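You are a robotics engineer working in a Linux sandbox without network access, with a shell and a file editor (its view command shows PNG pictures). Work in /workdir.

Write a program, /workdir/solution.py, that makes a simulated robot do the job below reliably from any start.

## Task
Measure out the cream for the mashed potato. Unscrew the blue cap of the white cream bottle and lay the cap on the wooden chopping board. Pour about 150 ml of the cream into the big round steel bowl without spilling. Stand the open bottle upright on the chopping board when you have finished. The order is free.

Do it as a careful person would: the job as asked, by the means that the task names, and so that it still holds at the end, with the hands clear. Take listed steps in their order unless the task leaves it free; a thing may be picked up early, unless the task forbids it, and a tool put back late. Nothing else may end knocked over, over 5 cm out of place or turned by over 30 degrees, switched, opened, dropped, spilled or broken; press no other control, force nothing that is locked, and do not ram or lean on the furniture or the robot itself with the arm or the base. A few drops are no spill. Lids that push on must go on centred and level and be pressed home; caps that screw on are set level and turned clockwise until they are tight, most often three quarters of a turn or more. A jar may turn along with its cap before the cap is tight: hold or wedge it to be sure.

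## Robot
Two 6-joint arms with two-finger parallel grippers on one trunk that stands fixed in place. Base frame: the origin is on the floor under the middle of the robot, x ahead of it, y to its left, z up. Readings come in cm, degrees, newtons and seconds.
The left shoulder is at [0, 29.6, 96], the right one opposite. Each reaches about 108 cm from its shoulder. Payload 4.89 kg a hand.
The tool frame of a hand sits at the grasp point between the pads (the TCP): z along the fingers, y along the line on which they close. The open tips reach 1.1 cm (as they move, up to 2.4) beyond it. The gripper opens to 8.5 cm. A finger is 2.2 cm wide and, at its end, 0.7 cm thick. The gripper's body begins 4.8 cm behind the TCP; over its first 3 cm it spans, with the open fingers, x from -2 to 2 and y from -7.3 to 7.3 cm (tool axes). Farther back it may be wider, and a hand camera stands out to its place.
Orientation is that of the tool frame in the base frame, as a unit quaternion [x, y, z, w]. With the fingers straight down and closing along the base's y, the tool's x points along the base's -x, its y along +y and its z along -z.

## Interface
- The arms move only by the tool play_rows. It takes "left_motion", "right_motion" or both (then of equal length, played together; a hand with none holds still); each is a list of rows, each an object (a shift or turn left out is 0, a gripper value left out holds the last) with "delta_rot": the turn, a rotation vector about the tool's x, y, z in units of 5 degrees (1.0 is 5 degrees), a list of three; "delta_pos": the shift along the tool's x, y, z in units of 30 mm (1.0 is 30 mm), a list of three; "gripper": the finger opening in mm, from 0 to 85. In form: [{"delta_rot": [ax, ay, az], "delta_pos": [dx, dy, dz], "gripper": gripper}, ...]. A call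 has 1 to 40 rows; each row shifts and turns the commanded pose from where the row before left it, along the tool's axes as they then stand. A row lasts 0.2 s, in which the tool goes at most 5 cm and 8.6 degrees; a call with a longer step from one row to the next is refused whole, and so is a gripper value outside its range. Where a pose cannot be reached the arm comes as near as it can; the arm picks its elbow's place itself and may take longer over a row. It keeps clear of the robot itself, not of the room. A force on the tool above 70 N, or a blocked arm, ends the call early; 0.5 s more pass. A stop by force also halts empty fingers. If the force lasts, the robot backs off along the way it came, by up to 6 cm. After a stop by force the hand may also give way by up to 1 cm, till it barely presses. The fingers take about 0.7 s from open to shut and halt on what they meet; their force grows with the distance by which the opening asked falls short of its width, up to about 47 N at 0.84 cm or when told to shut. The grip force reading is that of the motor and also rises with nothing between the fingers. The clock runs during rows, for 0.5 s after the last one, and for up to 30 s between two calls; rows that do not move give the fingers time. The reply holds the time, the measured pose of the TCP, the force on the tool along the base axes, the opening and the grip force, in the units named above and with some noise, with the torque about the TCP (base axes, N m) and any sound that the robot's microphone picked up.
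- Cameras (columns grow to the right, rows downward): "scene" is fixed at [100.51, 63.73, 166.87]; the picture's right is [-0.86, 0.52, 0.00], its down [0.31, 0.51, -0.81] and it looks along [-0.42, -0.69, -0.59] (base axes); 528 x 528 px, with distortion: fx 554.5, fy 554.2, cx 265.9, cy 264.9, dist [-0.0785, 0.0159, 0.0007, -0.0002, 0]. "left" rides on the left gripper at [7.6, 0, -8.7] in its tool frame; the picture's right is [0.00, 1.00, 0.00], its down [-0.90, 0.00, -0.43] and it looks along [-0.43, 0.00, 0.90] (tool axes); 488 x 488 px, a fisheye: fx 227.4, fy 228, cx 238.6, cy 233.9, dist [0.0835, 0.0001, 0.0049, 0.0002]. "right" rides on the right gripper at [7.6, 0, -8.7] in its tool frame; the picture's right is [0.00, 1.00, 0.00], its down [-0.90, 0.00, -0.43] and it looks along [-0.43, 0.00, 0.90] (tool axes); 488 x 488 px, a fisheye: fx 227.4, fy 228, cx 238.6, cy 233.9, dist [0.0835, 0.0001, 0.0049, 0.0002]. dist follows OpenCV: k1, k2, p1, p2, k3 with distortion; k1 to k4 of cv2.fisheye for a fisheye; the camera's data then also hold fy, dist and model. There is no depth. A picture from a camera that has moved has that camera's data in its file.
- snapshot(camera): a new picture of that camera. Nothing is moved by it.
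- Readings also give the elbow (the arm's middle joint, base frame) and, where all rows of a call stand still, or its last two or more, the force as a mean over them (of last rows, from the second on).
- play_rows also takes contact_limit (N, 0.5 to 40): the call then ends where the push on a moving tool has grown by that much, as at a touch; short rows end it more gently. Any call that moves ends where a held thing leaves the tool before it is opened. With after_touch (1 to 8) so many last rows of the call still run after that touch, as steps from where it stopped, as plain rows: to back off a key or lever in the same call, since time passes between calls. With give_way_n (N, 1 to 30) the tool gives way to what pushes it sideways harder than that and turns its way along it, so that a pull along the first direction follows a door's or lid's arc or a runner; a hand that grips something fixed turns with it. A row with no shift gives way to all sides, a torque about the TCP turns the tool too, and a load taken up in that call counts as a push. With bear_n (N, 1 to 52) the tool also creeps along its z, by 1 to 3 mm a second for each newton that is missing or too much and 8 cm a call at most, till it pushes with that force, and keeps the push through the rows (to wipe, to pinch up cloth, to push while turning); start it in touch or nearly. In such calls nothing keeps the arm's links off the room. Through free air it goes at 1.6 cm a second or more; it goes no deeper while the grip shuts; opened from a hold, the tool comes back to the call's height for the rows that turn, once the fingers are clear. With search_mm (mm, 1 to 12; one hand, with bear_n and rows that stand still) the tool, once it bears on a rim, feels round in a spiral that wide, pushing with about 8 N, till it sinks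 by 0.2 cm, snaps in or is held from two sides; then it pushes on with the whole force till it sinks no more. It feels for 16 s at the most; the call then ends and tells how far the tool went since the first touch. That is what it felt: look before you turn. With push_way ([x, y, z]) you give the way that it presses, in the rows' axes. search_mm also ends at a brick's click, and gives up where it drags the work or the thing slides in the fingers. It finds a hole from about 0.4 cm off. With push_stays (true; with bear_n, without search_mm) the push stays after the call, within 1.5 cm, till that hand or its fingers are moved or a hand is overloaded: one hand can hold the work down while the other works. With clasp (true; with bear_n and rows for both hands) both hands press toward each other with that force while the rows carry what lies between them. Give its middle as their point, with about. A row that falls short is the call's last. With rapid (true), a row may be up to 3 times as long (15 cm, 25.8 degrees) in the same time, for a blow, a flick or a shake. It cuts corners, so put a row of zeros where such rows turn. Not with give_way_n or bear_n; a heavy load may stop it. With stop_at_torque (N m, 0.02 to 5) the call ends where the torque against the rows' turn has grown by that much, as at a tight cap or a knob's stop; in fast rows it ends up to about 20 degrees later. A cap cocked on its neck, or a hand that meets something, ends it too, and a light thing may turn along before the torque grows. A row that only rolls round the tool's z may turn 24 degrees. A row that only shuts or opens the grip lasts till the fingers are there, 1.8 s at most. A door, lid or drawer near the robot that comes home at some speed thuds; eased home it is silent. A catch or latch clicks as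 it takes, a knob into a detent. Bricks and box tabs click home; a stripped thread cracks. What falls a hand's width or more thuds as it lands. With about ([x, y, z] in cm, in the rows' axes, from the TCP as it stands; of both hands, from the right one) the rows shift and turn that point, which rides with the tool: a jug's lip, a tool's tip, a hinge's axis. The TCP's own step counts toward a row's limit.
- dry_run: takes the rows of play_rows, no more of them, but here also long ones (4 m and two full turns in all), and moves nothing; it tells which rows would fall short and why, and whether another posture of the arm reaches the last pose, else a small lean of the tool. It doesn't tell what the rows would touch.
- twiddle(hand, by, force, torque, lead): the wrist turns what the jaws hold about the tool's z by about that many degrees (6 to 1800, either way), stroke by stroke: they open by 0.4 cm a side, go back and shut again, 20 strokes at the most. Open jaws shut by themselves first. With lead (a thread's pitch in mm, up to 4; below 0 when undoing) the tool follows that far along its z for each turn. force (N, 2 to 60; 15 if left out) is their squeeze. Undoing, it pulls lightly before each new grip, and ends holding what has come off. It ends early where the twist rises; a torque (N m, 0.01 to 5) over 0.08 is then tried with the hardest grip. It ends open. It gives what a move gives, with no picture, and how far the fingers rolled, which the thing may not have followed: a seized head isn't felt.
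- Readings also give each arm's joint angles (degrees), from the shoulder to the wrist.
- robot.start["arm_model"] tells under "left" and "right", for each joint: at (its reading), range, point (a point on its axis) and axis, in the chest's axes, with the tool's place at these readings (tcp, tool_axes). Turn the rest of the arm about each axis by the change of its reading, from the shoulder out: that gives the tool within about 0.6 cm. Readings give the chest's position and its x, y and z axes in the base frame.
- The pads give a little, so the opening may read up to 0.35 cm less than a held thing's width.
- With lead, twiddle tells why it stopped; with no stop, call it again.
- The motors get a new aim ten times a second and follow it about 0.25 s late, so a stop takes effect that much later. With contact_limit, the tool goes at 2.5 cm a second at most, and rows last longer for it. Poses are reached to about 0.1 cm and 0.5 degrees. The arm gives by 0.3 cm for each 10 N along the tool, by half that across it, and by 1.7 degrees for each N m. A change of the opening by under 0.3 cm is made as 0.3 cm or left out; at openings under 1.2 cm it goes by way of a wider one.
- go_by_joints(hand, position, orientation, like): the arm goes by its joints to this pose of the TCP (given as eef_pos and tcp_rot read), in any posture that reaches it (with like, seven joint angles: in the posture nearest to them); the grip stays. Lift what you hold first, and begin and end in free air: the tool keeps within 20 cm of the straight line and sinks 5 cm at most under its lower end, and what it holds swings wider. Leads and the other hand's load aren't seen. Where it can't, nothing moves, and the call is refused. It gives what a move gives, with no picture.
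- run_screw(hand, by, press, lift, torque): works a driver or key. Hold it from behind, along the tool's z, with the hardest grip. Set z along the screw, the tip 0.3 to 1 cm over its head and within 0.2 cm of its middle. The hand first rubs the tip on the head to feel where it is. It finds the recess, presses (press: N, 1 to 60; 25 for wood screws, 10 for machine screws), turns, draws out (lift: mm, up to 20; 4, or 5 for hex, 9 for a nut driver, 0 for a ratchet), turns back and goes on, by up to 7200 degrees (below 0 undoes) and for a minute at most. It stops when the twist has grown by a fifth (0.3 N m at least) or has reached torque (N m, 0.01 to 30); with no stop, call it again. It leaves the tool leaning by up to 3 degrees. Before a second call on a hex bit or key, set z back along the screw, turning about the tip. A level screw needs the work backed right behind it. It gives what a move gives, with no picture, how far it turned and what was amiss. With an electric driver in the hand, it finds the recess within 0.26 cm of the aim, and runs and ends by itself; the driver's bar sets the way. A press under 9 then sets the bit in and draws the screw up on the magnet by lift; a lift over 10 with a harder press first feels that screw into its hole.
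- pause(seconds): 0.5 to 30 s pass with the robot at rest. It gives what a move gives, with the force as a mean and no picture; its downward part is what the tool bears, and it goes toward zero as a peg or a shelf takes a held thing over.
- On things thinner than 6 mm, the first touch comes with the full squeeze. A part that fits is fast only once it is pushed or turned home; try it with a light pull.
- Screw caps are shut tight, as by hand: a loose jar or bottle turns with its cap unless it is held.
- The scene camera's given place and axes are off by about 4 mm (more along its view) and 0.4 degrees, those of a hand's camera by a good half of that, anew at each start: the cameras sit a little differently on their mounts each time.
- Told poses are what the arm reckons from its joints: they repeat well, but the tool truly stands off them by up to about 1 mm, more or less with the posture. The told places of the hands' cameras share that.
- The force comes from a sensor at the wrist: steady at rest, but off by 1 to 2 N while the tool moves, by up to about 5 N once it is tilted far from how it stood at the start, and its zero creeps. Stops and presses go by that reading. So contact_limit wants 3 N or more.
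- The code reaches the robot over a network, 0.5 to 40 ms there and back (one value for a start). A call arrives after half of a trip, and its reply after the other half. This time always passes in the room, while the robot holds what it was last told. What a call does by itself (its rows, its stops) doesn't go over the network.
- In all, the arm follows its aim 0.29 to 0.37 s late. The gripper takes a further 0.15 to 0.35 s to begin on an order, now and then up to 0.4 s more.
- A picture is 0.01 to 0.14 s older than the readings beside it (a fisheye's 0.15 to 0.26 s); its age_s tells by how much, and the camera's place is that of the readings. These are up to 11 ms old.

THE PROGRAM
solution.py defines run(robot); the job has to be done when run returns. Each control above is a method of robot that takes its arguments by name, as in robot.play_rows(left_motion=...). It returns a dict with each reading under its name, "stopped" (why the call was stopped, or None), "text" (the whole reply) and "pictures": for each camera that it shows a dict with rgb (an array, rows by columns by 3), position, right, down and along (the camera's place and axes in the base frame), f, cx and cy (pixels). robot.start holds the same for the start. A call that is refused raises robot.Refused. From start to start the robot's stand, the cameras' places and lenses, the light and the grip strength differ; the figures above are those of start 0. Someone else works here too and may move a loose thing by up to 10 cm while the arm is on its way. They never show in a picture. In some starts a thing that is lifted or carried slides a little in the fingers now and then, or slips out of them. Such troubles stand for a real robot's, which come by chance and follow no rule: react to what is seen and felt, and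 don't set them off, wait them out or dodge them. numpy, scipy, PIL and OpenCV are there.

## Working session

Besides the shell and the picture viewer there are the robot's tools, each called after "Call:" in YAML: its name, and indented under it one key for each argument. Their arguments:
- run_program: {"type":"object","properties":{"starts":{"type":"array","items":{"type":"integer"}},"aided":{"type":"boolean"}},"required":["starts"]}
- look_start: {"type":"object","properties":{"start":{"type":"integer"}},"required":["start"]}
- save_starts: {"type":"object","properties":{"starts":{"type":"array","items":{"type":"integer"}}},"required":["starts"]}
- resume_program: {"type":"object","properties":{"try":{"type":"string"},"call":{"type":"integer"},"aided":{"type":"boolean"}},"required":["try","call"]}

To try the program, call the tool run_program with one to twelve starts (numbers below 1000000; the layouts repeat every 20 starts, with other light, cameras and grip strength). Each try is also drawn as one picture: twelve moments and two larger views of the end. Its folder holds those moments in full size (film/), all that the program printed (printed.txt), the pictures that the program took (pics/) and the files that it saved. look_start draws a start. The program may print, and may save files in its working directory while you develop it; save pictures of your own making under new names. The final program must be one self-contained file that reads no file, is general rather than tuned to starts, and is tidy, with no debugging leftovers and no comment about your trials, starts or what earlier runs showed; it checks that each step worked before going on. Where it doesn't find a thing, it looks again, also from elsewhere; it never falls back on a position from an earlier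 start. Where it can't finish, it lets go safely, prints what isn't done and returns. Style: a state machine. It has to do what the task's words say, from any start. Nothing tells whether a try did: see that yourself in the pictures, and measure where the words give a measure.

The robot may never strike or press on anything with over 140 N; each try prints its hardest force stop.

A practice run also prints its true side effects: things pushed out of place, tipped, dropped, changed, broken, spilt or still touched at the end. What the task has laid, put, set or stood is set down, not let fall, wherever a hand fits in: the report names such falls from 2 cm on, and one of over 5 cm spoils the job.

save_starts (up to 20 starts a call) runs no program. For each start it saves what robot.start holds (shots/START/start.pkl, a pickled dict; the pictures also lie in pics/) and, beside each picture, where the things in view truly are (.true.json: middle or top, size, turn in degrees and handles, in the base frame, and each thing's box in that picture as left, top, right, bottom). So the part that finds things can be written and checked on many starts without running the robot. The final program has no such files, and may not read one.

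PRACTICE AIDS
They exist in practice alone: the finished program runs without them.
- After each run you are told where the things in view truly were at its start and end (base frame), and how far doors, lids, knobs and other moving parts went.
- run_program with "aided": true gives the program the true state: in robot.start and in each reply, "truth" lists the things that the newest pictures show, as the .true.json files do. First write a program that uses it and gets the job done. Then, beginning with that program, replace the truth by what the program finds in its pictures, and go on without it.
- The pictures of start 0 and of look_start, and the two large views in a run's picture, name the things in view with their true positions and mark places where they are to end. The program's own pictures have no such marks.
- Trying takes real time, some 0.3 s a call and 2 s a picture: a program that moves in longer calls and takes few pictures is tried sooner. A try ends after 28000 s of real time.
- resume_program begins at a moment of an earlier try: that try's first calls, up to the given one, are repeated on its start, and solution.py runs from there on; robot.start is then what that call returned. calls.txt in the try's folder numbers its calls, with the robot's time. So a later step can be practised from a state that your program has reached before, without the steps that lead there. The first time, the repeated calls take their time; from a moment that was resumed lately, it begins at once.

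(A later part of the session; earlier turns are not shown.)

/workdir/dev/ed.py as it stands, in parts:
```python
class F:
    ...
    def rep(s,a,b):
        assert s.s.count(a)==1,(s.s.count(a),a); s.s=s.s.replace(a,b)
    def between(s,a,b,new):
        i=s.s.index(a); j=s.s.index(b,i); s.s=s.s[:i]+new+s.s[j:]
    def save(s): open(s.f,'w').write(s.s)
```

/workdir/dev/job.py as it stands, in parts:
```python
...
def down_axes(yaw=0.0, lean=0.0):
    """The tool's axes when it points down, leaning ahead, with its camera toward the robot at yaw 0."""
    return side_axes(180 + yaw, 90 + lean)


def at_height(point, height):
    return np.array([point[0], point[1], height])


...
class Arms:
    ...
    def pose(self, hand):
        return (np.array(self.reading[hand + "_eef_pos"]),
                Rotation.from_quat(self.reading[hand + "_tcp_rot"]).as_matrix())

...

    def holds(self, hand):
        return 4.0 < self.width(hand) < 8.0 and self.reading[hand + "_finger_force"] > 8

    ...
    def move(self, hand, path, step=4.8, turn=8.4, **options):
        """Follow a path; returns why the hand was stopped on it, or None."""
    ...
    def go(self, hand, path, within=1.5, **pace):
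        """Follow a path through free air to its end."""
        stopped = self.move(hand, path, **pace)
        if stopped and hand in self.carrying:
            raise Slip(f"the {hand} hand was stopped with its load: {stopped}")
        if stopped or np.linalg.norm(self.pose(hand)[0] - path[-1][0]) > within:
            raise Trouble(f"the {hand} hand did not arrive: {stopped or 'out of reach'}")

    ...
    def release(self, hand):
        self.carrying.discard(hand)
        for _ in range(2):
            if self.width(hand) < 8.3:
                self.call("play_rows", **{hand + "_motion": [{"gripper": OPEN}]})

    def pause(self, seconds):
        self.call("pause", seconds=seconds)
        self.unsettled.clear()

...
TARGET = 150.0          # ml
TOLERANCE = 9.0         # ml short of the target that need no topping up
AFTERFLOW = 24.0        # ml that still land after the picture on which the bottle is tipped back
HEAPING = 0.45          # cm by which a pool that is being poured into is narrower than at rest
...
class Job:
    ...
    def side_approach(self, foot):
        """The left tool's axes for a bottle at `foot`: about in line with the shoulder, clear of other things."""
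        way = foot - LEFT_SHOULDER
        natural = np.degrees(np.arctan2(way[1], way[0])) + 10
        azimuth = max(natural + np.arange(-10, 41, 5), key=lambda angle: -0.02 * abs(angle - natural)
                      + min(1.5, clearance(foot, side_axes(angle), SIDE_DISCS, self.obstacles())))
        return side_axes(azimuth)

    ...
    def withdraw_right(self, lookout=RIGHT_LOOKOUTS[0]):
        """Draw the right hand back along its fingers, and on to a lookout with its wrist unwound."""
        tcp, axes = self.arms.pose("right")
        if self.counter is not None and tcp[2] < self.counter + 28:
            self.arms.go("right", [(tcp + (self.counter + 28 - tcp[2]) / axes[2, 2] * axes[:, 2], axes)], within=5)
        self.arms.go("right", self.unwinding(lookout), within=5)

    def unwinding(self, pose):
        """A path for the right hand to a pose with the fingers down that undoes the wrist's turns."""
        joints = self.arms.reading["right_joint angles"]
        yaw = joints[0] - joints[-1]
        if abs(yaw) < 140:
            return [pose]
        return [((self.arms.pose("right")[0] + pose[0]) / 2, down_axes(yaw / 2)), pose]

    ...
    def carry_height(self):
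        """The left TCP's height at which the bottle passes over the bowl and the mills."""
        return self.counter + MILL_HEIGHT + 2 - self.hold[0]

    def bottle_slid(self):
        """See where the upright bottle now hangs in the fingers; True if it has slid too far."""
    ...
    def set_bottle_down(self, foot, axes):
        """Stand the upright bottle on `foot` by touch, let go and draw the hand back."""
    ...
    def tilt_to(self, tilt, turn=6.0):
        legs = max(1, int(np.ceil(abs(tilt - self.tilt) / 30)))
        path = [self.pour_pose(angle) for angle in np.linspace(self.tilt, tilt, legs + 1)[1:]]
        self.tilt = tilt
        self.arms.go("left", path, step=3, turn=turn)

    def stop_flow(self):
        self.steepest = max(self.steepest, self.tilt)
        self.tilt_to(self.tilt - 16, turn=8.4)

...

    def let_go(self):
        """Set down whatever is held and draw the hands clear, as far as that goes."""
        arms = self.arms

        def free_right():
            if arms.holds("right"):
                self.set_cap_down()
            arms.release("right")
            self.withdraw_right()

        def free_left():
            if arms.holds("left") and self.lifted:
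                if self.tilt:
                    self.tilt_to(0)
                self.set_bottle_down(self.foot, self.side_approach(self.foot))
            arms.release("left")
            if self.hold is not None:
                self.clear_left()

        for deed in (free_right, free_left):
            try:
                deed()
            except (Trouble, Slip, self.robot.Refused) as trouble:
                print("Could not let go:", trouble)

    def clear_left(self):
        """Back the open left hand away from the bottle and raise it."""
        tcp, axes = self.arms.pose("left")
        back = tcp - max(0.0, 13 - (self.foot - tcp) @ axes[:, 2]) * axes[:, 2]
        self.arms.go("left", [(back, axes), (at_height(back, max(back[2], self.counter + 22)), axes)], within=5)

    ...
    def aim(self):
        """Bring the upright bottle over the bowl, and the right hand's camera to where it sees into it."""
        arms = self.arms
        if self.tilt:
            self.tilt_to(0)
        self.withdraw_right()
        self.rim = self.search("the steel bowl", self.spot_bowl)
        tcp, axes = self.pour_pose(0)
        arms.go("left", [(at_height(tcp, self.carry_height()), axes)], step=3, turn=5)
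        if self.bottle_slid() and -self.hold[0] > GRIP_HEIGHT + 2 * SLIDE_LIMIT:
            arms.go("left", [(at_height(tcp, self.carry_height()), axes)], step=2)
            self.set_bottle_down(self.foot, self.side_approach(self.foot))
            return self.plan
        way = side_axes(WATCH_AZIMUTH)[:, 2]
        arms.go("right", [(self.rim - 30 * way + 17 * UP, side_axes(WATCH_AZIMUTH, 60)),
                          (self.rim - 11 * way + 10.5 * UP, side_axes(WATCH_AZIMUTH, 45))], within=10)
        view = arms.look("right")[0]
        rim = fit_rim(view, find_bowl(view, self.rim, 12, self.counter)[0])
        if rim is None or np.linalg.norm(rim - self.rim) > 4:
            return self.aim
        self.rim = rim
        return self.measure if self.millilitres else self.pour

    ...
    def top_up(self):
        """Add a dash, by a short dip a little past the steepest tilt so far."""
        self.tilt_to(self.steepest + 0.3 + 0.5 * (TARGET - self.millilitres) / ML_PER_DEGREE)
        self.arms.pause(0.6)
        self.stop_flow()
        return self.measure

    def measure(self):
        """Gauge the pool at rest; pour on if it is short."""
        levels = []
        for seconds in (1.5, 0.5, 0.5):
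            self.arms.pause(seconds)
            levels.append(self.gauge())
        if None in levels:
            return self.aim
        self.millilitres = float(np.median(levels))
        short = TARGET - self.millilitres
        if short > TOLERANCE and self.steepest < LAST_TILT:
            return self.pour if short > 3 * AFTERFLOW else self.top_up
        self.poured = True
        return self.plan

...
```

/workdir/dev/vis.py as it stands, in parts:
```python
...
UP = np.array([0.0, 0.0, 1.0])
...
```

```bash
cd /workdir && cat dev/head.py dev/vis.py; cat dev/build.py; cat dev/hooks.py; cat dev/ed.py
```

```text
"""Unscrew the cream bottle, pour about 150 ml into the steel bowl, and leave cap and bottle on the board.

The left hand holds the bottle from the side. The right hand works the cap, and its camera gauges
the cream by the width of the pool in the bowl. Lengths are in cm and angles in degrees, in the base frame.
"""
from collections import Counter

import cv2
import numpy as np
from scipy.ndimage import gaussian_filter1d, map_coordinates
from scipy.optimize import least_squares, minimize
from scipy.signal import fftconvolve
from scipy.spatial.transform import Rotation

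# Sizes of the things (cm).
BOTTLE_HEIGHT, BOTTLE_RADIUS, NECK_RADIUS = 17.4, 3.45, 2.55
SHOULDER_HEIGHTS = (12.7, 15.2)
CAP_RADIUS, CAP_HEIGHT, CAPPED_HEIGHT = 3.15, 1.4, 17.7
BOWL_RADIUS, BOWL_HEIGHT = 14.7, 11.8
BOARD_LENGTH, BOARD_WIDTH, BOARD_HEIGHT = 43.6, 31.5, 3.3
MILL_RADIUS, MILL_HEIGHT = 2.7, 14.6
UP = np.array([0.0, 0.0, 1.0])


def circle(count):
    angle = np.arange(count) * 2 * np.pi / count
    return np.stack([np.cos(angle), np.sin(angle), np.zeros(count)], axis=1)


class View:
    """A picture with its camera's model."""

    def __init__(self, picture):
        self.rgb = np.asarray(picture["rgb"], np.float32)
        self.position = np.array(picture["position"], float)
        self.axes = np.array([picture["right"], picture["down"], picture["along"]], float)
        self.focal = np.array([picture["f"], picture.get("fy", picture["f"])], float)
        self.centre = np.array([picture["cx"], picture["cy"]], float)
        self.dist = np.array(picture.get("dist", np.zeros(5)), float)
        self.fisheye = picture.get("model") == "fisheye"

    def project(self, points):
        local = (np.asarray(points, float) - self.position) @ self.axes.T
        xy, depth = local[..., :2], local[..., 2]
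        k = self.dist
        if self.fisheye:
            off = np.maximum(np.linalg.norm(xy, axis=-1), 1e-9)
            angle = np.arctan2(off, depth)
            a2 = angle ** 2
            bent = angle * (1 + a2 * (k[0] + a2 * (k[1] + a2 * (k[2] + a2 * k[3]))))
            flat = xy * (bent / off)[..., None]
        else:
            x, y = np.moveaxis(xy / np.maximum(depth, 1e-3)[..., None], -1, 0)
            r2 = np.minimum(x * x + y * y, 2.0)
            gain = 1 + r2 * (k[0] + r2 * (k[1] + r2 * k[4]))
            flat = np.stack([x * gain + 2 * k[2] * x * y + k[3] * (r2 + 2 * x * x),
                             y * gain + 2 * k[3] * x * y + k[2] * (r2 + 2 * y * y)], axis=-1)
        return flat * self.focal + self.centre

    def rays(self, pixels):
        matrix = np.array([[self.focal[0], 0, self.centre[0]], [0, self.focal[1], self.centre[1]], [0, 0, 1]])
        undo = cv2.fisheye.undistortPoints if self.fisheye else cv2.undistortPoints
        flat = undo(np.asarray(pixels, float).reshape(-1, 1, 2), matrix, self.dist).reshape(-1, 2)
        ways = np.c_[flat, np.ones(len(flat))] @ self.axes
        return ways / np.linalg.norm(ways, axis=1, keepdims=True)

    def sample(self, points, image=None):
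        """The picture's values at a 2-D array of points, and which of these lie in view."""
        pixels = self.project(points).astype(np.float32)
        height, width = self.rgb.shape[:2]
        seen = (pixels > 2).all(-1) & (pixels < [width - 3, height - 3]).all(-1)
        if self.fisheye:
            seen &= np.linalg.norm(pixels - self.centre, axis=-1) < 1.15 * self.focal[0]
        values = cv2.remap(self.rgb if image is None else image, pixels, None, cv2.INTER_LINEAR,
                           borderMode=cv2.BORDER_REPLICATE)
        return values, seen


def level_grid(centre, reach, height, step):
    """Points of a level square: rows run along x, columns along y."""
    offsets = np.arange(-reach, reach + step / 2, step)
    x, y = np.meshgrid(centre[0] + offsets, centre[1] + offsets, indexing="ij")
    return np.stack([x, y, np.full_like(x, height)], axis=-1)


# ---- the cap

DIRECTIONS = circle(24)[:, :2]
CAP_EDGES = np.vstack([CAP_RADIUS * circle(48), CAP_RADIUS * circle(48) - CAP_HEIGHT * UP])


def deep_blue(view):
    red, green, blue = np.moveaxis(cv2.GaussianBlur(view.rgb, (0, 0), 0.7), -1, 0)
    return ((blue > 1.36 * np.maximum(red, green) + 5) & (green < 1.6 * red + 12)).astype(np.uint8)


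def blue_outlines(view):
    """How far each deep blue patch reaches in each of DIRECTIONS."""
    mask = cv2.morphologyEx(deep_blue(view), cv2.MORPH_CLOSE, np.ones((3, 3), np.uint8))
    mask = cv2.morphologyEx(mask, cv2.MORPH_OPEN, np.ones((3, 3), np.uint8))
    outlines = []
    for contour in cv2.findContours(mask, cv2.RETR_EXTERNAL, cv2.CHAIN_APPROX_NONE)[0]:
        area = cv2.contourArea(contour)
        if area > 60 and area > 0.7 * cv2.contourArea(cv2.convexHull(contour)):
            outlines.append((contour[:, 0] @ DIRECTIONS.T).max(0))
    return outlines


def outline_gap(view, outline, top):
    """The gap (cm) between an outline and that of a level cap whose top's middle is at `top`."""
    reach = (view.project(top + CAP_EDGES) @ DIRECTIONS.T).max(0)
    return (reach - outline) * np.linalg.norm(top - view.position) / view.focal[0]


def fit_cap(sights, guess):
    fit = least_squares(lambda top: np.concatenate([outline_gap(v, o, top) for v, o in sights]),
                        guess, loss="soft_l1", f_scale=0.15, max_nfev=30)
    return fit.x, float(np.sqrt(np.mean(fit.fun ** 2)))


def cap_candidates(view):
    """(misfit, top, outline) of each blue patch that has the cap's shape, placed by its size."""
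    found = []
    for outline in blue_outlines(view):
        middle = 2 * outline @ DIRECTIONS / len(DIRECTIONS)
        width = (outline[:12] + outline[12:]).max()
        distance = 2 * CAP_RADIUS * view.focal[0] / width
        top, misfit = fit_cap([(view, outline)], view.position + distance * view.rays(middle)[0])
        found.append((misfit, top, outline))
    return sorted(found, key=lambda item: item[0])


def locate_cap(views, allowed, near=None):
    """The middle of the cap's top from all views that agree on it, or None."""
    found = [(misfit, top, view, outline) for view in views for misfit, top, outline in cap_candidates(view)
             if misfit < 0.3 and allowed(top)]
    best = None
    for misfit, top, view, outline in found:
        sights = [(view, outline)]
        for other in views:
            if other is view:
                continue
            pairs = [(fit_cap([sights[0], (other, o)], top)[1], k) for k, (_, _, v, o) in enumerate(found) if v is other]
            if pairs and min(pairs)[0] < 0.7:
                sights.append(found[min(pairs)[1]][2:])
        rank = misfit - len(sights) + (0 if near is None else 0.01 * np.linalg.norm(top - near))
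        if best is None or rank < best[0]:
            best = (rank, sights, top)
    return None if best is None else fit_cap(best[1], best[2])[0]


def cap_share(view, top):
    """How much of the outline of a cap at `top` is filled with its blue."""
    outline = np.zeros(view.rgb.shape[:2], np.uint8)
    cv2.fillConvexPoly(outline, cv2.convexHull(view.project(top + CAP_EDGES).astype(np.int32)), 1)
    return (outline & deep_blue(view)).sum() / max(outline.sum(), 1)


# ---- edges: the open bottle, the bowl's rim, the mills

def edge_field(image, blur, floor):
    """Edges as complex numbers: size 0 to 1, angle twice that of the edge's normal (from rows to columns)."""
    smooth = cv2.GaussianBlur(np.log(image + 25), (0, 0), blur)
    slope = (cv2.Sobel(smooth, cv2.CV_32F, 0, 1) + 1j * cv2.Sobel(smooth, cv2.CV_32F, 1, 0)) / 8
    return (slope ** 2).mean(-1) / ((np.abs(slope) ** 2).mean(-1) + floor ** 2)


# Straight edges of an open finger's pad in the tool frame; the other finger mirrors them.
PAD_EDGES = np.array([[(-1.12, 4.3, -2.04), (-1.12, 4.3, 0.46)], [(1.08, 5.2, -0.24), (1.08, 4.84, 0.66)],
                      [(1.08, 4.35, 0.8), (1.08, 4.87, 0.78)], [(0.58, 4.28, 1.11), (-0.52, 4.28, 1.11)]])


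def mount_error(view, tcp, axes):
    """How far a hand's camera truly sits from its told place (tool axes), seen from its own open pads."""
    edges = np.vstack([PAD_EDGES, PAD_EDGES * [1, -1, 1]])
    points = edges[:, :1] + np.linspace(0, 1, 8)[:, None] * (edges[:, 1:] - edges[:, :1])
    field = edge_field(view.rgb, 1.0, 0.08)

    def scores(errors):
        pixels = view.project(tcp + (points - errors[:, None, None]) @ axes.T)
        tangent = np.gradient(pixels[..., 1] + 1j * pixels[..., 0], axis=2)
        values = map_coordinates(field, [pixels[..., 1], pixels[..., 0]], order=1)
        return -(values * np.exp(-2j * np.angle(tangent))).real.mean((1, 2))

    ticks = np.arange(-8, 9) * 0.1
    errors = np.stack(np.meshgrid(ticks, ticks, ticks), axis=-1).reshape(-1, 3)
    first = errors[np.argmax(scores(errors))]
    fit = minimize(lambda error: -scores(error[None])[0], first, method="Nelder-Mead",
                   options={"initial_simplex": first + np.vstack([np.zeros(3), 0.05 * np.eye(3)]), "xatol": 0.005})
    return fit.x, -fit.fun


def bottle_outline(view, feet):
    """Pixel curves (left side, right side, mouth) of the upper part of open bottles upright on `feet`."""
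    heights = np.r_[np.linspace(8.5, 12.2, 8), np.linspace(12.7, BOTTLE_HEIGHT, 16)]
    radii = np.interp(heights, SHOULDER_HEIGHTS, (BOTTLE_RADIUS, NECK_RADIUS))
    toward = view.position - feet
    facing = np.arctan2(toward[:, 1], toward[:, 0])[:, None]
    graze = np.arccos(np.minimum(radii / np.linalg.norm(toward[:, :2], axis=1)[:, None], 0.99))
    sweep = np.linspace(-1.0, 1.0, 18)
    curves = []
    for angle, radius, height in ((facing - graze, radii, heights), (facing + graze, radii, heights),
                                  (facing + sweep, NECK_RADIUS, BOTTLE_HEIGHT)):
        offsets = np.stack([radius * np.cos(angle), radius * np.sin(angle), height + 0 * angle], axis=-1)
        curves.append(view.project(feet[:, None] + offsets))
    return curves


def fit_bottle(view, guess, axes, reach):
    """The foot of the open bottle, searched within `reach` along `axes` from a guess, and its score (0 to 1)."""
    foot, score = np.array(guess, float), 0.0
    scale = view.focal[0] / np.linalg.norm((foot - view.position)[:2])
    step = max(0.25, (np.prod(np.maximum(reach, 0.3)) * 8 / 6000) ** (1 / 3))
    for span, step in ((np.array(reach, float), step), (1.5 * step * np.ones(3), 0.3 * step)):
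        field = edge_field(view.rgb, float(np.clip(0.35 * step * scale, 1.0, 3.0)), 0.006)
        ticks = [np.arange(-int(s / step), int(s / step) + 1) * step for s in span]
        feet = foot + np.stack(np.meshgrid(*ticks), axis=-1).reshape(-1, 3) @ np.asarray(axes)
        scores = []
        for curve in bottle_outline(view, feet):
            tangent = np.gradient(curve[..., 1] + 1j * curve[..., 0], axis=1)
            column, row = np.moveaxis(np.clip(np.rint(curve).astype(int), 0, np.array(field.shape[::-1]) - 1), -1, 0)
            scores.append(-(field[row, column] * np.exp(-2j * np.angle(tangent))).real.mean(1))
        scores = np.mean(scores, axis=0)
        foot, score = feet[np.argmax(scores)], float(scores.max())
    return foot, score


def ring_scores(view, grid, radii):
    """For each point of a level grid: how well edges run round it at these radii (0 to 1)."""
    step = grid[1, 0, 0] - grid[0, 0, 0]
    image, seen = view.sample(grid)
    half = int(max(radii) / step) + 3
    offsets = np.arange(-half, half + 1) * step
    place = offsets[:, None] + 1j * offsets[None, :]
    ring = sum(np.exp(-0.5 * ((np.abs(place) - radius) / (0.7 * step)) ** 2) for radius in radii)
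    kernel = ring * np.exp(-2j * np.angle(place)) / ring.sum()
    return fftconvolve(seen * edge_field(image, 1.0, 0.02), kernel, mode="same").real


def find_bowl(view, around, reach, counter):
    """The middle of the bowl's rim and its score (0 to 1)."""
    grid = level_grid(around, reach + BOWL_RADIUS, counter + BOWL_HEIGHT, 0.3)
    score = ring_scores(view, grid, [BOWL_RADIUS - 0.1, BOWL_RADIUS - 1.1])
    best = np.unravel_index(np.argmax(score), score.shape)
    return grid[best], float(score[best])


def fit_rim(view, rim):
    """The rim's middle in all three axes, from its outer edge; None if too little of that is seen."""
    ways = circle(120)
    radii = np.arange(BOWL_RADIUS - 0.55, BOWL_RADIUS + 0.8, 0.03)
    for _ in range(3):
        values, seen = view.sample(rim + radii[None, :, None] * ways[:, None, :])
        fall = -gaussian_filter1d(values.mean(-1), 2.5, axis=1, order=1, mode="nearest")
        at = np.argmax(fall, axis=1)
        good = seen.all(1) & (at > 1) & (at < len(radii) - 2) & (fall.max(1) > 0.8)
        if good.sum() < 40:
            return None
        rays = view.rays(view.project(rim + radii[at, None][good] * ways[good]))

        def gaps(middle):
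            points = view.position + rays * ((middle[2] - view.position[2]) / rays[:, 2:])
            return np.linalg.norm(points - middle, axis=1) - BOWL_RADIUS

        fit = least_squares(gaps, rim, loss="cauchy", f_scale=0.06)
        rim = fit.x
    return rim if (np.abs(fit.fun) < 0.15).sum() >= 35 else None


def find_mills(view, bottle, counter):
    """The middles of the mills' round tops near the bottle."""
    grid = level_grid(bottle, 30, counter + MILL_HEIGHT, 0.2)
    score = ring_scores(view, grid, [MILL_RADIUS - 0.1])
    score[np.linalg.norm(grid[..., :2] - bottle[:2], axis=-1) < BOTTLE_RADIUS + MILL_RADIUS - 1] = 0
    mills = []
    while score.max() > 0.6 and len(mills) < 4:
        mills.append(grid[np.unravel_index(np.argmax(score), score.shape)])
        score[np.linalg.norm(grid - mills[-1], axis=-1) < 2 * MILL_RADIUS - 0.5] = 0
    return mills


# ---- the board

def wood_likeness(view):
    """0 to 1 for each pixel: how much more orange it is than the grey things in the picture."""
    red, green, blue = np.moveaxis(cv2.GaussianBlur(view.rgb, (0, 0), 1.0) + 12, -1, 0)
    warmth = np.log(red / blue)
    grey = np.percentile(warmth[green > np.percentile(green, 60)], 25)
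    return (np.clip((warmth - grey - 0.15) / 0.25, 0, 1) * (green > 0.9 * blue)).astype(np.float32)


def find_board(view, around, reach, counter):
    """The middle of the board's top, the way of its length (to the left), and its score (0 to 1)."""
    step = 0.5
    grid = level_grid(around, reach + 30, counter + BOARD_HEIGHT, step)
    wood, seen = view.sample(grid, wood_likeness(view))
    evidence = (wood - 0.35) * seen
    offsets = np.arange(-60, 61) * step
    x, y = np.meshgrid(offsets, offsets, indexing="ij")
    best = None
    for turn in np.radians(np.arange(0, 180, 3)):
        along, across = x * np.cos(turn) + y * np.sin(turn), y * np.cos(turn) - x * np.sin(turn)
        shape = ((np.abs(along) < BOARD_LENGTH / 2) & (np.abs(across) < BOARD_WIDTH / 2)).astype(np.float32)
        score = cv2.filter2D(evidence, -1, shape / (0.65 * shape.sum()), borderType=cv2.BORDER_CONSTANT)
        if best is None or score.max() > best[2]:
            best = (grid[np.unravel_index(np.argmax(score), score.shape)],
                    np.array([np.cos(turn), np.sin(turn), 0.0]), float(score.max()))
    return best


# ---- the cream in the bowl

POOL_DEPTH = 10.2       # of the pool's surface under the rim
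# The bowl's shape: the radius of a pool at rest, and the ml in it.
POOL_RADII = (5.4, 6.35, 7.35, 7.8, 8.0, 8.2, 8.4, 8.7, 9.4, 10.3)
POOL_VOLUMES = (20, 40, 78, 106, 127, 151, 175, 214, 315, 480)


def sharp_falls(view, middle, radii, ways):
    """How sharply the brightness falls outward (per cm) along each way; smooth glare on steel gives nothing."""
    values = np.log(view.sample(middle + radii[None, :, None] * ways[:, None, :])[0] + 10).mean(-1)
    values = gaussian_filter1d(values, 2.0, axis=0, mode="wrap")
    step = radii[1] - radii[0]
    fine, coarse = (gaussian_filter1d(values, width / step, axis=1, order=1, mode="nearest") for width in (0.1, 0.36))
    return (coarse - fine) / step


def fit_pool(view, rim):
    """The radius of the round pool of cream, and its score (0 to 1)."""
    step = 0.04
    ways, radii = circle(360), np.arange(1.0, 12.5, step)
    falls, ways = sharp_falls(view, rim - POOL_DEPTH * UP, radii, ways)[::4], ways[::4, :2]
    evidence = np.tanh(falls / 0.12)
    sizes = np.flatnonzero((radii > 4.5) & (radii < POOL_RADII[-1]))
    ticks = np.arange(-15, 16) * 0.1
    score, pool = -1.0, None
    for shift in np.stack(np.meshgrid(ticks, ticks), axis=-1).reshape(-1, 2):
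        columns = sizes + np.rint(ways @ shift / step).astype(int)[:, None]
        scores = np.take_along_axis(evidence, columns, axis=1).mean(0)
        if scores.max() > score:
            score, pool = float(scores.max()), np.r_[radii[sizes[np.argmax(scores)]], shift]
    terms = np.c_[np.ones(len(ways)), ways]
    near = np.abs(radii - (terms @ pool)[:, None]) < 0.4
    edge = radii[np.argmax(np.where(near, falls, -np.inf), axis=1)]
    return float(least_squares(lambda guess: terms @ guess - edge, pool, loss="soft_l1", f_scale=0.1).x[0]), score
"""build.py [dev WEIGH SPREAD [extra.py]] : writes solution.py"""
import sys
s=open('dev/head.py').read()+open('dev/vis.py').read()+open('dev/job.py').read()
open('dev/final.py','w').write(s)
if len(sys.argv)>1:
    s+=f"\n\nWEIGH={sys.argv[2]}; SPREAD={sys.argv[3]}\n"+open('dev/hooks.py').read()
    for f in sys.argv[4:]: s+="\n"+open(f).read()
open('solution.py','w').write(s)
compile(s,'solution.py','exec')


# ======== dev hooks
import pickle, time, traceback
np.set_printoptions(precision=2, suppress=True, linewidth=200)
LOG = []; TXT = open('trace.txt', 'w'); TRUTH = {}; SHORT = []
def note(*a):
    print(*a, file=TXT); TXT.flush()
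class Spy:
    def __init__(s, r):
        s.r = r; s.start = r.start; s.Refused = r.Refused; s.n = 0; s.t = 0; s.eat(r.start)
    def eat(s, rep):
        for t in rep.get('truth') or []:
            p = np.array(t.get('centre', t.get('top'))); n = t['name']
            if n in TRUTH and np.linalg.norm(TRUTH[n][0] - p) > 0.25 and 'foil' not in n: note('      TRUE', n, TRUTH[n][0], '->', p, 'tilt', t.get('tilt'))
            TRUTH[n] = (p, t)
    def __getattr__(s, name):
        def f(**k):
            rep = getattr(s.r, name)(**k); s.n += 1; s.t = rep.get('time', s.t)
            LOG.append((name, k, {kk: (v if kk != 'pictures' else {c: {a: b for a, b in p.items() if a != 'rgb'} for c, p in v.items()}) for kk, v in rep.items()}))
            h = k.get('hand') or ('left' if 'left_motion' in k else 'right' if 'right_motion' in k else None)
            if name == 'dry_run': note(f'  {s.n} dry_run', rep['text'][:200])
            elif h: note(f'  {s.n} {s.t} {name} {h}', rep[h + '_eef_pos'], 'w', rep[h + '_width'], rep[h + '_finger_force'], 'F', rep[h + '_contact_force'], rep['stopped'] or '')
            else: note(f'  {s.n} {s.t} {name}', *k.values())
            s.eat(rep)
            return rep
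        return f
def traced(fn, name, fmt=lambda r: r):
    def g(*a, **k):
        t = time.process_time(); r = fn(*a, **k); note('    >', name, fmt(r), f'({time.process_time() - t:.2f}s)'); return r
    return g
for _n in ('locate_cap', 'fit_bottle', 'find_bowl', 'fit_rim', 'find_mills', 'find_board', 'fit_pool', 'mount_error', 'cap_share'):
    globals()[_n] = traced(globals()[_n], _n)
class DevJob(Job):
    weights = []
    def gauge(s, *a):
        v = Job.gauge(s, *a); note('    GAUGE', s.robot.n, s.robot.t, round(s.tilt, 1), v); return v
    def weigh(s):
        a = s.arms; out = []
        for i in range(3):
            tcp, axes = a.pose('left')
            a.move('left', [(tcp + 0.55 * UP, axes)], step=0.5); a.pause(0.5); a.pause(1.0); f1 = a.reading['left_mean force'][2]
            a.release('left'); a.pause(1.0); f2 = a.reading['left_mean force'][2]; out.append(round(f2 - f1, 2))
            a.move('left', [(tcp + 0.1 * UP, axes)], step=0.8); a.grasp('left')
        s.weights.append(out); note('WEIGH', out)
    def aim(s):
        if WEIGH and not s.weights:
            a = s.arms; top, axes = a.pose('left'); goal = s.foot - axes @ s.hold
            a.go('left', [(goal + 2 * UP, axes)], step=3); a.touch_down('left', goal[2]); s.weigh()
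            s.lifted = False
            return s.plan
        return Job.aim(s)
    def stand_bottle(s):
        if WEIGH and s.poured:
            td = s.arms.touch_down
            def both(h, e): td(h, e); s.weigh()
            s.arms.touch_down = both
            try: return Job.stand_bottle(s)
            finally: del s.arms.touch_down
        return Job.stand_bottle(s)
def _state(name):
    fn = getattr(DevJob, name)
    def g(s):
        note('STATE', name, s.robot.n, s.robot.t, time.strftime('%H:%M:%S')); SHORT.append(name); return fn(s)
    g.__name__ = name; setattr(DevJob, name, g)
for _n in 'survey take_bottle unscrew lay_cap lift_bottle recover_bottle aim pour top_up measure stand_bottle check fetch_cap'.split(): _state(_n)
def run(robot):
    global TARGET
    spy = Spy(robot)
    if SPREAD: TARGET = SPREAD[int(round(robot.start['left_eef_pos'][0] * 100)) % len(SPREAD)]
    job = DevJob(spy)
    try: job.run()
    except Exception: print(traceback.format_exc()[-700:]); note(traceback.format_exc())
    print(' '.join(w[:6] for w in SHORT), '| t', spy.t, 'target', TARGET, 'tilt', round(job.steepest, 1), 'weights', job.weights)
    note('END', job.millilitres, job.weights)
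    pickle.dump(LOG, open('log.pkl', 'wb'))
class F:
    def __init__(s,f): s.f=f; s.s=open(f).read()
    def rep(s,a,b):
        assert s.s.count(a)==1,(s.s.count(a),a); s.s=s.s.replace(a,b)
    def between(s,a,b,new):
        i=s.s.index(a); j=s.s.index(b,i); s.s=s.s[:i]+new+s.s[j:]
    def save(s): open(s.f,'w').write(s.s)
```

```bash
cd /workdir && sed -n 335,365p dev/job.py; ls runs | tail -14; cat runs/007_start17/trace.txt | cut -c1-220 | tail -40
```

```text
        goal = foot - axes @ self.hold
        height = arms.pose("left")[0][2]
        arms.go("left", [(at_height(goal, height), axes), (at_height(goal, min(height, goal[2] + 3)), axes)],
                step=3, turn=5)
        arms.touch_down("left", goal[2])
        tcp, axes = arms.pose("left")
        self.foot, self.lifted = tcp + axes @ self.hold, False
        arms.release("left")
        arms.go("left", [(tcp - 13 * axes[:, 2] + 0.3 * UP, axes)], step=3)

    def set_cap_down(self):
        """Carry the cap to the board, low once it is past the bottle, and lay it down by touch."""
        arms = self.arms
        spots = self.board_spots((-7, 0), (0, 0), (7, 0))
        spot = next((spot for spot in spots if level_distance(spot, self.foot) > 13), spots[0])
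        tcp, axes = arms.pose("right")
        high, low = max(tcp[2], self.foot[2] + CAPPED_HEIGHT + TIP_REACH + 1), spot[2] + TIP_REACH + 2
        way = at_height(spot - tcp, 0) / max(level_distance(spot, tcp), 16)
        past = tcp + 16 * way
        if (past - self.foot) @ way < 14 or not self.on_board(past, CAP_RADIUS):
            past = spot
        path = [at_height(tcp, high), at_height(past, high), at_height(past, low), at_height(spot, low)]
        arms.go("right", [(point, axes) for point in path], step=3.5)
        arms.touch_down("right", spot[2] + TIP_REACH)
        arms.release("right")

    def pour_pose(self, tilt):
        """The left hand's pose that keeps the bottle's lip near the bowl's middle at this tilt."""
        upright = side_axes(POUR_AZIMUTH)
        axes = upright @ Rotation.from_euler("z", tilt, degrees=True).as_matrix()
        lip = axes @ (self.hold + [BOTTLE_HEIGHT, NECK_RADIUS, 0])
006_start8
006_start9
007_start13
007_start14
007_start15
007_start16
007_start17
007_start18
007_start19
007_start20
007_start21
007_start22
007_start23
007_start24
  29 24.6 snapshot left
    > mount_error (array([-0.11, -0.07, -0.08]), np.float64(0.5495972508987315)) (0.09s)
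  30 24.6 snapshot scene
    > locate_cap [ 65.76  -3.49 107.73] (0.04s)
  31 26.0 play_rows left [65.75, -3.49, 97.54] w 8.52 0.1 F [0.5, 0.7, -0.5] 
  32 27.0 pause 0.5
  33 27.0 snapshot right
  34 27.0 snapshot left
  35 27.0 snapshot scene
    > locate_cap [ 65.79  -3.51 107.76] (0.04s)
  36 29.2 play_rows left [65.73, -3.47, 97.54] w 6.84 57.5 F [-0.3, 0.9, -0.1] 
STATE unscrew 36 29.2 09:43:23
  37 30.0 play_rows right [61.81, -7.52, 124.8] w 8.52 0.1 F [-0.8, 0.1, 0.3] 
  38 30.0 snapshot left
    > cap_share 0.664921826572078 (0.00s)
  39 dry_run every row is in reach
  40 31.1 pause 0.5
  41 31.1 snapshot right
  42 31.1 snapshot scene
    > find_board (array([ 67.79, -30.01,  93.36]), array([0.05, 1.  , 0.  ]), 0.926053524017334) (0.21s)
    > find_board (array([ 67.79, -30.51,  93.36]), array([0.05, 1.  , 0.  ]), 0.9653126001358032) (0.20s)
  43 33.0 play_rows right [65.71, -3.5, 113.68] w 8.52 0.2 F [0.2, 0.1, 0.5] 
  44 34.0 pause 0.5
  45 34.0 snapshot right
  46 34.0 snapshot left
    > locate_cap [ 65.89  -3.46 107.71] (0.02s)
  47 34.9 play_rows right [65.9, -3.45, 110.71] w 8.52 0.0 F [0.1, 0.5, 0.3] 
  48 37.1 play_rows right [65.89, -3.47, 107.48] w 8.52 0.1 F [-0.3, 0.6, 0.5] 
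  49 61.6 twiddle right [65.9, -3.43, 108.42] w 6.28 57.3 F [-0.2, 0.5, -0.4] it has come off its thread and is still held
      TRUE cream cap [ 65.8  -3.5 107. ] -> [ 65.9  -3.5 107.8] tilt 0
  50 63.4 play_rows right [65.88, -3.43, 110.72] w 6.28 57.0 F [0.1, 0.0, -1.0] 
      TRUE cream cap [ 65.9  -3.5 107.8] -> [ 65.9  -3.5 110.1] tilt 0
STATE lay_cap 50 63.4 09:45:09
  51 68.2 play_rows right [67.46, -35.45, 97.14] w 6.28 56.9 F [-0.4, 0.4, -0.1] 
      TRUE cream cap [ 65.9  -3.5 110.1] -> [ 67.4 -35.5  96.5] tilt 1
  52 70.3 play_rows right [67.46, -36.41, 110.54] w 6.28 57.0 F [0.2, 0.4, -0.3] 
      TRUE cream cap [ 67.4 -35.5  96.5] -> [ 67.4 -36.4 110. ] tilt 1
  53 71.5 play_rows left [65.74, -3.46, 97.55] w 8.52 0.1 F [0.4, 0.9, -0.6] 
  54 74.2 play_rows left [53.34, 0.34, 112.03] w 8.52 0.1 F [0.9, 0.5, -1.2] 
END 0.0 []
```

```bash
cd /workdir && for s in 14 15 16 18 22; do echo == $s; grep -E "GAUGE|STATE (pour|top_up|measure)|WEIGH" runs/007_start$s/trace.txt | cut -c1-80 | tail -32; done
```

```text
== 14
WEIGH [4.31, 4.34, 4.28]
STATE pour 140 172.8 09:51:07
    GAUGE 142 176.3 50.0 0.0
    GAUGE 144 177.2 52.5 0.0
    GAUGE 146 178.2 55.0 0.0
    GAUGE 148 179.1 57.5 0.0
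    GAUGE 150 180.1 60.0 0.0
    GAUGE 152 181.0 62.5 0.0
    GAUGE 154 182.0 65.0 0.0
    GAUGE 156 182.9 67.5 0.0
    GAUGE 158 183.9 70.0 0.0
    GAUGE 160 184.8 72.5 20.0
    GAUGE 162 185.8 74.4 57.43773010226411
    GAUGE 164 186.8 75.7 60.566434174295985
    GAUGE 166 187.8 77.0 76.7165561953885
    GAUGE 168 188.8 78.0 95.51083664158689
    GAUGE 170 189.7 78.8 129.04657364070692
STATE measure 171 191.1 09:54:24
    GAUGE 173 193.1 62.8 126.80045332132735
    GAUGE 175 194.2 62.8 126.37456004807431
    GAUGE 177 195.3 62.8 125.66043863511148
STATE top_up 177 195.3 09:54:41
STATE measure 180 199.4 09:55:18
    GAUGE 182 201.4 63.9 156.18781039233664
    GAUGE 184 202.5 63.9 154.21009358995857
    GAUGE 186 203.6 63.9 152.04048651766604
WEIGH [2.41, 2.59, 2.69]
== 15
WEIGH [4.14, 4.89, 3.98]
STATE pour 110 149.3 09:50:11
    GAUGE 112 152.8 50.0 0.0
    GAUGE 114 153.8 52.5 0.0
    GAUGE 116 154.7 55.0 0.0
    GAUGE 118 155.7 57.5 0.0
    GAUGE 120 156.7 60.0 0.0
    GAUGE 122 157.7 62.5 0.0
    GAUGE 124 158.7 65.0 0.0
    GAUGE 126 159.6 67.5 0.0
    GAUGE 128 160.6 70.0 0.0
    GAUGE 130 161.7 72.5 0.0
    GAUGE 132 162.7 75.0 20.0
    GAUGE 134 163.6 76.9 64.12085570778659
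    GAUGE 136 164.6 78.1 67.05585052790558
    GAUGE 138 165.6 79.3 81.509062010526
    GAUGE 140 166.6 80.2 104.75225975894755
    GAUGE 142 167.5 80.9 148.33004957469126
STATE measure 143 168.9 09:53:22
    GAUGE 145 170.9 64.9 132.88745848017646
    GAUGE 147 172.0 64.9 132.3886911679321
    GAUGE 149 173.1 64.9 131.40595466490865
STATE top_up 149 173.1 09:53:35
STATE measure 152 177.3 09:54:14
    GAUGE 154 179.3 65.8 162.12370981430482
    GAUGE 156 180.4 65.8 155.53767767009933
    GAUGE 158 181.5 65.8 156.43486622066663
WEIGH [2.24, 1.98, 2.24]
== 16
WEIGH [3.46, 3.45, 3.39]
STATE pour 110 147.6 09:48:48
    GAUGE 112 151.1 50.0 0.0
    GAUGE 114 152.0 52.5 0.0
    GAUGE 116 153.0 55.0 0.0
    GAUGE 118 153.9 57.5 0.0
    GAUGE 120 154.9 60.0 0.0
    GAUGE 122 155.8 62.5 0.0
    GAUGE 124 156.8 65.0 0.0
    GAUGE 126 157.7 67.5 0.0
    GAUGE 128 158.7 70.0 0.0
    GAUGE 130 159.6 72.5 0.0
    GAUGE 132 160.6 75.0 0.0
    GAUGE 134 161.5 77.5 0.0
    GAUGE 136 162.5 80.0 20.0
    GAUGE 138 163.4 81.9 60.8381251635641
    GAUGE 140 164.4 83.1 69.42440904174973
    GAUGE 142 165.3 84.3 78.76609815845164
    GAUGE 144 166.3 85.3 126.07763790157271
STATE measure 145 167.6 09:51:50
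    GAUGE 147 169.6 69.3 123.26475898130826
    GAUGE 149 170.7 69.3 124.1533434848723
    GAUGE 151 171.8 69.3 121.1229707525435
STATE top_up 151 171.8 09:52:04
STATE measure 154 175.9 09:52:33
    GAUGE 156 177.9 70.6 153.78376238461354
    GAUGE 158 179.0 70.6 152.6495310704343
    GAUGE 160 180.1 70.6 148.46738681149984
WEIGH [1.7, 1.73, 1.51]
== 18
WEIGH [3.38, 3.34, 3.31]
STATE pour 110 148.5 09:47:46
    GAUGE 112 152.1 50.0 0.0
    GAUGE 114 153.0 52.5 0.0
    GAUGE 116 154.0 55.0 0.0
    GAUGE 118 155.0 57.5 0.0
    GAUGE 120 156.0 60.0 0.0
    GAUGE 122 157.0 62.5 0.0
    GAUGE 124 157.9 65.0 0.0
    GAUGE 126 158.9 67.5 0.0
    GAUGE 128 159.9 70.0 0.0
    GAUGE 130 160.9 72.5 0.0
    GAUGE 132 161.9 75.0 0.0
    GAUGE 134 162.8 77.5 0.0
    GAUGE 136 163.8 80.0 35.379226887922734
    GAUGE 138 164.8 81.6 63.10829747280221
    GAUGE 140 165.8 82.9 90.74481273280911
    GAUGE 142 166.8 83.7 104.49189613397182
    GAUGE 144 167.8 84.4 153.50407569802917
STATE measure 145 169.2 09:51:20
    GAUGE 147 171.2 68.4 141.95209901740884
    GAUGE 149 172.3 68.4 138.84289903217723
    GAUGE 151 173.4 68.4 139.45221003883313
STATE top_up 151 173.4 09:51:33
STATE measure 154 177.6 09:52:05
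    GAUGE 156 179.6 69.1 165.11316396441038
    GAUGE 158 180.7 69.1 160.95907792146912
    GAUGE 160 181.8 69.1 159.02453156752694
WEIGH [1.86, 1.99, 1.7]
== 22
WEIGH [3.37, 3.53, 3.4]
STATE pour 110 148.7 09:47:44
    GAUGE 112 152.2 50.0 0.0
    GAUGE 114 153.2 52.5 0.0
    GAUGE 116 154.1 55.0 0.0
    GAUGE 118 155.1 57.5 0.0
    GAUGE 120 156.1 60.0 0.0
    GAUGE 122 157.1 62.5 0.0
    GAUGE 124 158.0 65.0 0.0
    GAUGE 126 159.0 67.5 0.0
    GAUGE 128 160.0 70.0 0.0
    GAUGE 130 161.0 72.5 0.0
    GAUGE 132 161.9 75.0 0.0
    GAUGE 134 162.9 77.5 0.0
    GAUGE 136 163.9 80.0 21.013411049774394
    GAUGE 138 164.9 81.8 60.34046084293597
    GAUGE 140 165.9 83.1 68.55392619326958
    GAUGE 142 166.8 84.3 94.56280430805582
    GAUGE 144 167.8 85.1 136.55849779894396
STATE measure 145 169.2 09:51:15
    GAUGE 147 171.2 69.1 137.4611153141293
    GAUGE 149 172.3 69.1 135.38351802269455
    GAUGE 151 173.4 69.1 136.91646971994155
STATE top_up 151 173.4 09:51:29
STATE measure 154 177.7 09:52:03
    GAUGE 156 179.7 69.8 164.62310786788726
    GAUGE 158 180.8 69.8 158.1827895584396
    GAUGE 160 181.9 69.8 157.0275382543794
WEIGH [1.73, 2.1, 1.79]
```

```bash
cd /workdir && cat > /tmp/e1.py <<'EOF'
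import sys; sys.path.insert(0,'dev')
from ed import F
f=F('dev/job.py')
f.rep('''        joints = self.arms.reading["right_joint angles"]
        yaw = joints[0] - joints[-1]
        if abs(yaw) < 140:
''','''        yaw = self.arms.yaw("right")
        if abs(yaw) < 140:
''')
f.rep('''    def holds(self, hand):
''','''    def yaw(self, hand):
        """The yaw of a hand that points down, counted through the wrist's turns."""
        joints = self.reading[hand + "_joint angles"]
        return joints[0] - joints[-1]

    def holds(self, hand):
''')
f.rep('''        """Carry the cap to the board, low once it is past the bottle, and lay it down by touch."""''',
'''        """Carry the cap to the board, unwinding the wrist and low once past the bottle; lay it down by touch."""''')
f.rep('''        tcp, axes = arms.pose("right")
        high, low =''','''        tcp, yaw = arms.pose("right")[0], arms.yaw("right")
        high, low =''')
f.rep('''        arms.go("right", [(point, axes) for point in path], step=3.5)
''','''        arms.go("right", [(point, down_axes(yaw * (1 - 0.2 * leg))) for leg, point in enumerate(path)],
                step=3.5, within=3)
''')
f.rep('''    def pause(self, seconds):
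''','''    def put_down(self, hand):
        """Lower what a hand holds onto whatever lies below, and open the hand."""
        if hand in self.carrying:
            tcp, axes = self.pose(hand)
            self.move(hand, [(tcp - 25 * UP, axes)], step=0.6, contact_limit=4)
        self.release(hand)

    def pause(self, seconds):
''')
f.between('''    def let_go(self):''','''    def clear_left(self):''','''    def let_go(self):
        """Set down whatever is held and draw the hands clear, as far as that goes."""
        arms = self.arms

        def attempt(deed, *arguments):
            try:
                deed(*arguments)
            except (Trouble, Slip, self.robot.Refused) as trouble:
                print("While letting go:", trouble)

        if "right" in arms.carrying:
            attempt(self.set_cap_down)
        attempt(arms.put_down, "right")
        attempt(self.withdraw_right)
        if "left" in arms.carrying and self.lifted:
            attempt(self.hold_upright)
            attempt(self.set_bottle_down, self.foot, self.side_approach(self.foot))
        attempt(arms.put_down, "left")
        if self.hold is not None:
            attempt(self.clear_left)

''')
f.rep('''    def stop_flow(self):
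''','''    def hold_upright(self):
        """Right the bottle and raise it to where it can be carried."""
        if self.tilt:
            self.tilt_to(0)
        tcp, axes = self.arms.pose("left")
        if tcp[2] < self.carry_height() - 0.3:
            self.arms.go("left", [(at_height(tcp, self.carry_height()), axes)], step=2)

    def stop_flow(self):
''')
f.rep('''        arms = self.arms
        if self.tilt:
            self.tilt_to(0)
        self.withdraw_right()
        self.rim =''','''        arms = self.arms
        self.hold_upright()
        self.withdraw_right()
        self.rim =''')
f.rep('''            arms.go("left", [(at_height(tcp, self.carry_height()), axes)], step=2)
            self.set_bottle_down(self.foot, self.side_approach(self.foot))
''','''            self.hold_upright()
            self.set_bottle_down(self.foot, self.side_approach(self.foot))
''')
f.rep('''        if self.tilt:
            self.tilt_to(0)
        self.withdraw_right()
        self.bottle_slid()
        tcp, axes = arms.pose("left")
        arms.go("left", [(at_height(tcp, self.carry_height()), axes)], step=2)
''','''        self.hold_upright()
        self.withdraw_right()
        self.bottle_slid()
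        self.hold_upright()
''')
f.rep('AFTERFLOW = 24.0        # ml that still land after the picture on which the bottle is tipped back',
      'AFTERFLOW = 14.0        # ml short of the target at which the bottle is tipped back')
f.rep('self.steepest + 0.3 + 0.5 * (TARGET','self.steepest + 0.5 * (TARGET')
f.rep('short > 3 * AFTERFLOW','short > TARGET / 2')
f.save()
f=F('dev/vis.py')
f.rep('POOL_VOLUMES = (20, 40, 78, 106, 127, 151, 175, 214, 315, 480)','POOL_VOLUMES = (20, 42, 83, 113, 135, 159, 183, 222, 320, 480)')
f.save()
EOF
python /tmp/e1.py && python dev/build.py dev 1 "[]" && cat dev/mock.py | head -70; cat dev/mc.py | head -60
```

```text
# smoke test of the first states with the saved start pictures (no physics)
import sys,pickle,os,numpy as np
from scipy.spatial.transform import Rotation as Rot
os.makedirs('/tmp/mock',exist_ok=True); src=open('/workdir/solution.py').read(); os.chdir('/tmp/mock')
class M:
    class Refused(Exception): pass
    def __init__(s):
        s.start=pickle.load(open('/workdir/shots/0/start.pkl','rb')); s.r={k:v for k,v in s.start.items() if k!='pictures'}; s.r['stopped']=None; s.r['left_mean force']=[0,0,0]
    def play_rows(s,contact_limit=None,**k):
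        s.r=dict(s.r,stopped=None)
        for key,rows in k.items():
            h=key[:-7]; p=np.array(s.r[h+'_eef_pos']); R=Rot.from_quat(s.r[h+'_tcp_rot']); assert 1<=len(rows)<=40
            for w in rows:
                dp=np.array(w.get('delta_pos',[0,0,0]))*3; dr=np.array(w.get('delta_rot',[0,0,0]))*5
                assert np.linalg.norm(dp)<=5 and np.linalg.norm(dr)<=8.6,(dp,dr)
                p=p+R.apply(dp); R=R*Rot.from_rotvec(dr,degrees=True)
                if 'gripper' in w: s.r[h+'_width']=8.5 if w['gripper'] else 6.8; s.r[h+'_finger_force']=0 if w['gripper'] else 40
            s.r[h+'_eef_pos']=list(p); s.r[h+'_tcp_rot']=list(R.as_quat())
            if contact_limit==4: s.r['stopped']='touch'
        return s.r
    def pause(s,seconds): return dict(s.r,stopped=None)
    def dry_run(s,**k): return {'text':''}
    def twiddle(s,**k): s.r=dict(s.r,right_width=6.3,right_finger_force=40); return s.r
    def go_by_joints(s,hand,position,orientation,like): s.r=dict(s.r,left_eef_pos=position,left_tcp_rot=orientation); return s.r
    def snapshot(s,camera): return {'pictures':{camera:s.start['pictures'][camera]},'stopped':None}
g={}; exec(src,g)
import itertools; c0=itertools.count(); g['cap_share']=lambda *a:float(next(c0)==0)
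g['fit_bottle']=lambda v,guess,axes,reach:(guess+([0,0,2] if reach[0]==4 else 0),0.8)
g['fit_rim']=lambda v,r:np.array([68,22,102.])
import itertools; c=itertools.count(); g['fit_pool']=lambda *a:(6+0.1*next(c),0.9)
fb=g['find_bowl']; g['find_bowl']=lambda v,a,r,c:fb(v,a,r,c)
g['run'](M())
import pickle,numpy as np
x=pickle.load(open('dev/flow.pkl','rb')); q=x[3:10]; f=x[10:13]
def cap(th): 
    th=np.maximum(th,66)-80+0.0
    return np.maximum(q[0]+q[1]*th+q[2]*th**2+q[6]*th**3,0)
def capx(th): return cap(th)+np.maximum(66-th,0)*7.5
rf=lambda V:f[0]*(max(V,1)/100)**(f[1]+f[2]*np.log(max(V,1)/100))
VV=np.arange(5,400,5.); RR=[rf(v) for v in VV]
class P:
    def __init__(s,rng):
        s.rng=rng; s.V0=s.V=rng.uniform(290,450); s.t=0; s.T=[0];s.A=[50]; s.hist=[0]; s.gap=rng.uniform(0.1,0.25); s.k=rng.uniform(.85,1.15); s.bias=rng.normal(0,.04); s.cmd=50; s.flowtime=0
    def run(s,dt):
        for i in range(int(round(dt/.05))):
            s.t+=.05; th=np.interp(s.t,s.T,s.A); Q=s.k*q[3]*(max(s.V-capx(th),0)/50)**q[4]; s.V-=Q*.05; s.hist.append(s.V0-s.V)
    def tilt(s,a,turn=6):
        n=max(1,int(np.ceil(1.5*abs(a-s.cmd)/turn))); s.T+=[s.t+.3,s.t+.3+.2*n]; s.A+=[s.A[-1],a+s.rng.normal(0,.2)]; s.cmd=a; s.run(.2*n+.5)
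    def look(s):
        V=s.hist[max(0,len(s.hist)-11)]; s.run(s.gap); r=rf(V)+s.rng.normal(0,.1 if V>65 else .25)+s.bias
        return np.interp(r,RR,VV) if V>s.rng.uniform(12,30) else 0
    def rest(s): s.run(2.5); return s.hist[-1]+s.rng.normal(0,2)
def trial(rng,dry,gain,lo,hi,after,alpha):
    p=P(rng); a=50; est=0; rate=0
    while a<100:
        v=p.look()
        est=v if est<60 else alpha*v+(1-alpha)*(est+rate)
        if est>=150-after: break
        st=dry if v==0 else np.clip(gain*(150-est)/14,lo,hi); a+=st; rate=16; p.tilt(a)
    p.tilt(a-16,8.4); first=p.rest(); n=0; v=first
    while v<140 and n<4:
        n+=1; a+=0.3+(150-v)/14*0.5; p.tilt(a); p.run(0.6); p.tilt(a-16,8.4); v=p.rest()
    return first,p.hist[-1],p.t,n
for par in [(2.5,.28,.5,2.5,35,1),(2.5,.12,.5,2.5,25,1),(2.5,.12,.5,2.5,28,.5),(2.5,0,.8,2.5,28,.5),(2.5,0,.6,2.5,25,.5),(2.0,0,.7,2.5,25,.5),(2.0,0,.7,2.5,25,1),(2.5,0,.7,2.5,28,1),(2.5,0,.5,2.5,24,1)]:
    rng=np.random.default_rng(0); R=np.array([trial(rng,*par) for _ in range(200)])
    print(par,'first %.0f±%.1f [%.0f %.0f] final %.0f±%.1f [%.0f %.0f] time %.1f topups %.2f'%(R[:,0].mean(),R[:,0].std(),R[:,0].min(),R[:,0].max(),R[:,1].mean(),R[:,1].std(),R[:,1].min(),R[:,1].max(),R[:,2].mean(),R[:,3].mean()))
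print([(v,round(rf(v),2)) for v in (10,20,40,60,80,100,120,140,160,200,300)])
```

```bash
cd /workdir && python dev/mock.py 2>&1 | tail -5
```

```text
Giving up: the step 'lay_cap' keeps failing
Not done: lay the cap on the board. The bowl holds about 147 ml.
survey take_b unscre lay_ca lift_b aim lift_b aim pour measur top_up measur stand_ check fetch_ lay_ca check fetch_ lay_ca check fetch_ lay_ca check fetch_ lay_ca check fetch_ lay_ca check fetch_ | t 0.0 target 150.0 tilt 67.6 weights [[0, 0, 0], [0, 0, 0]]
```

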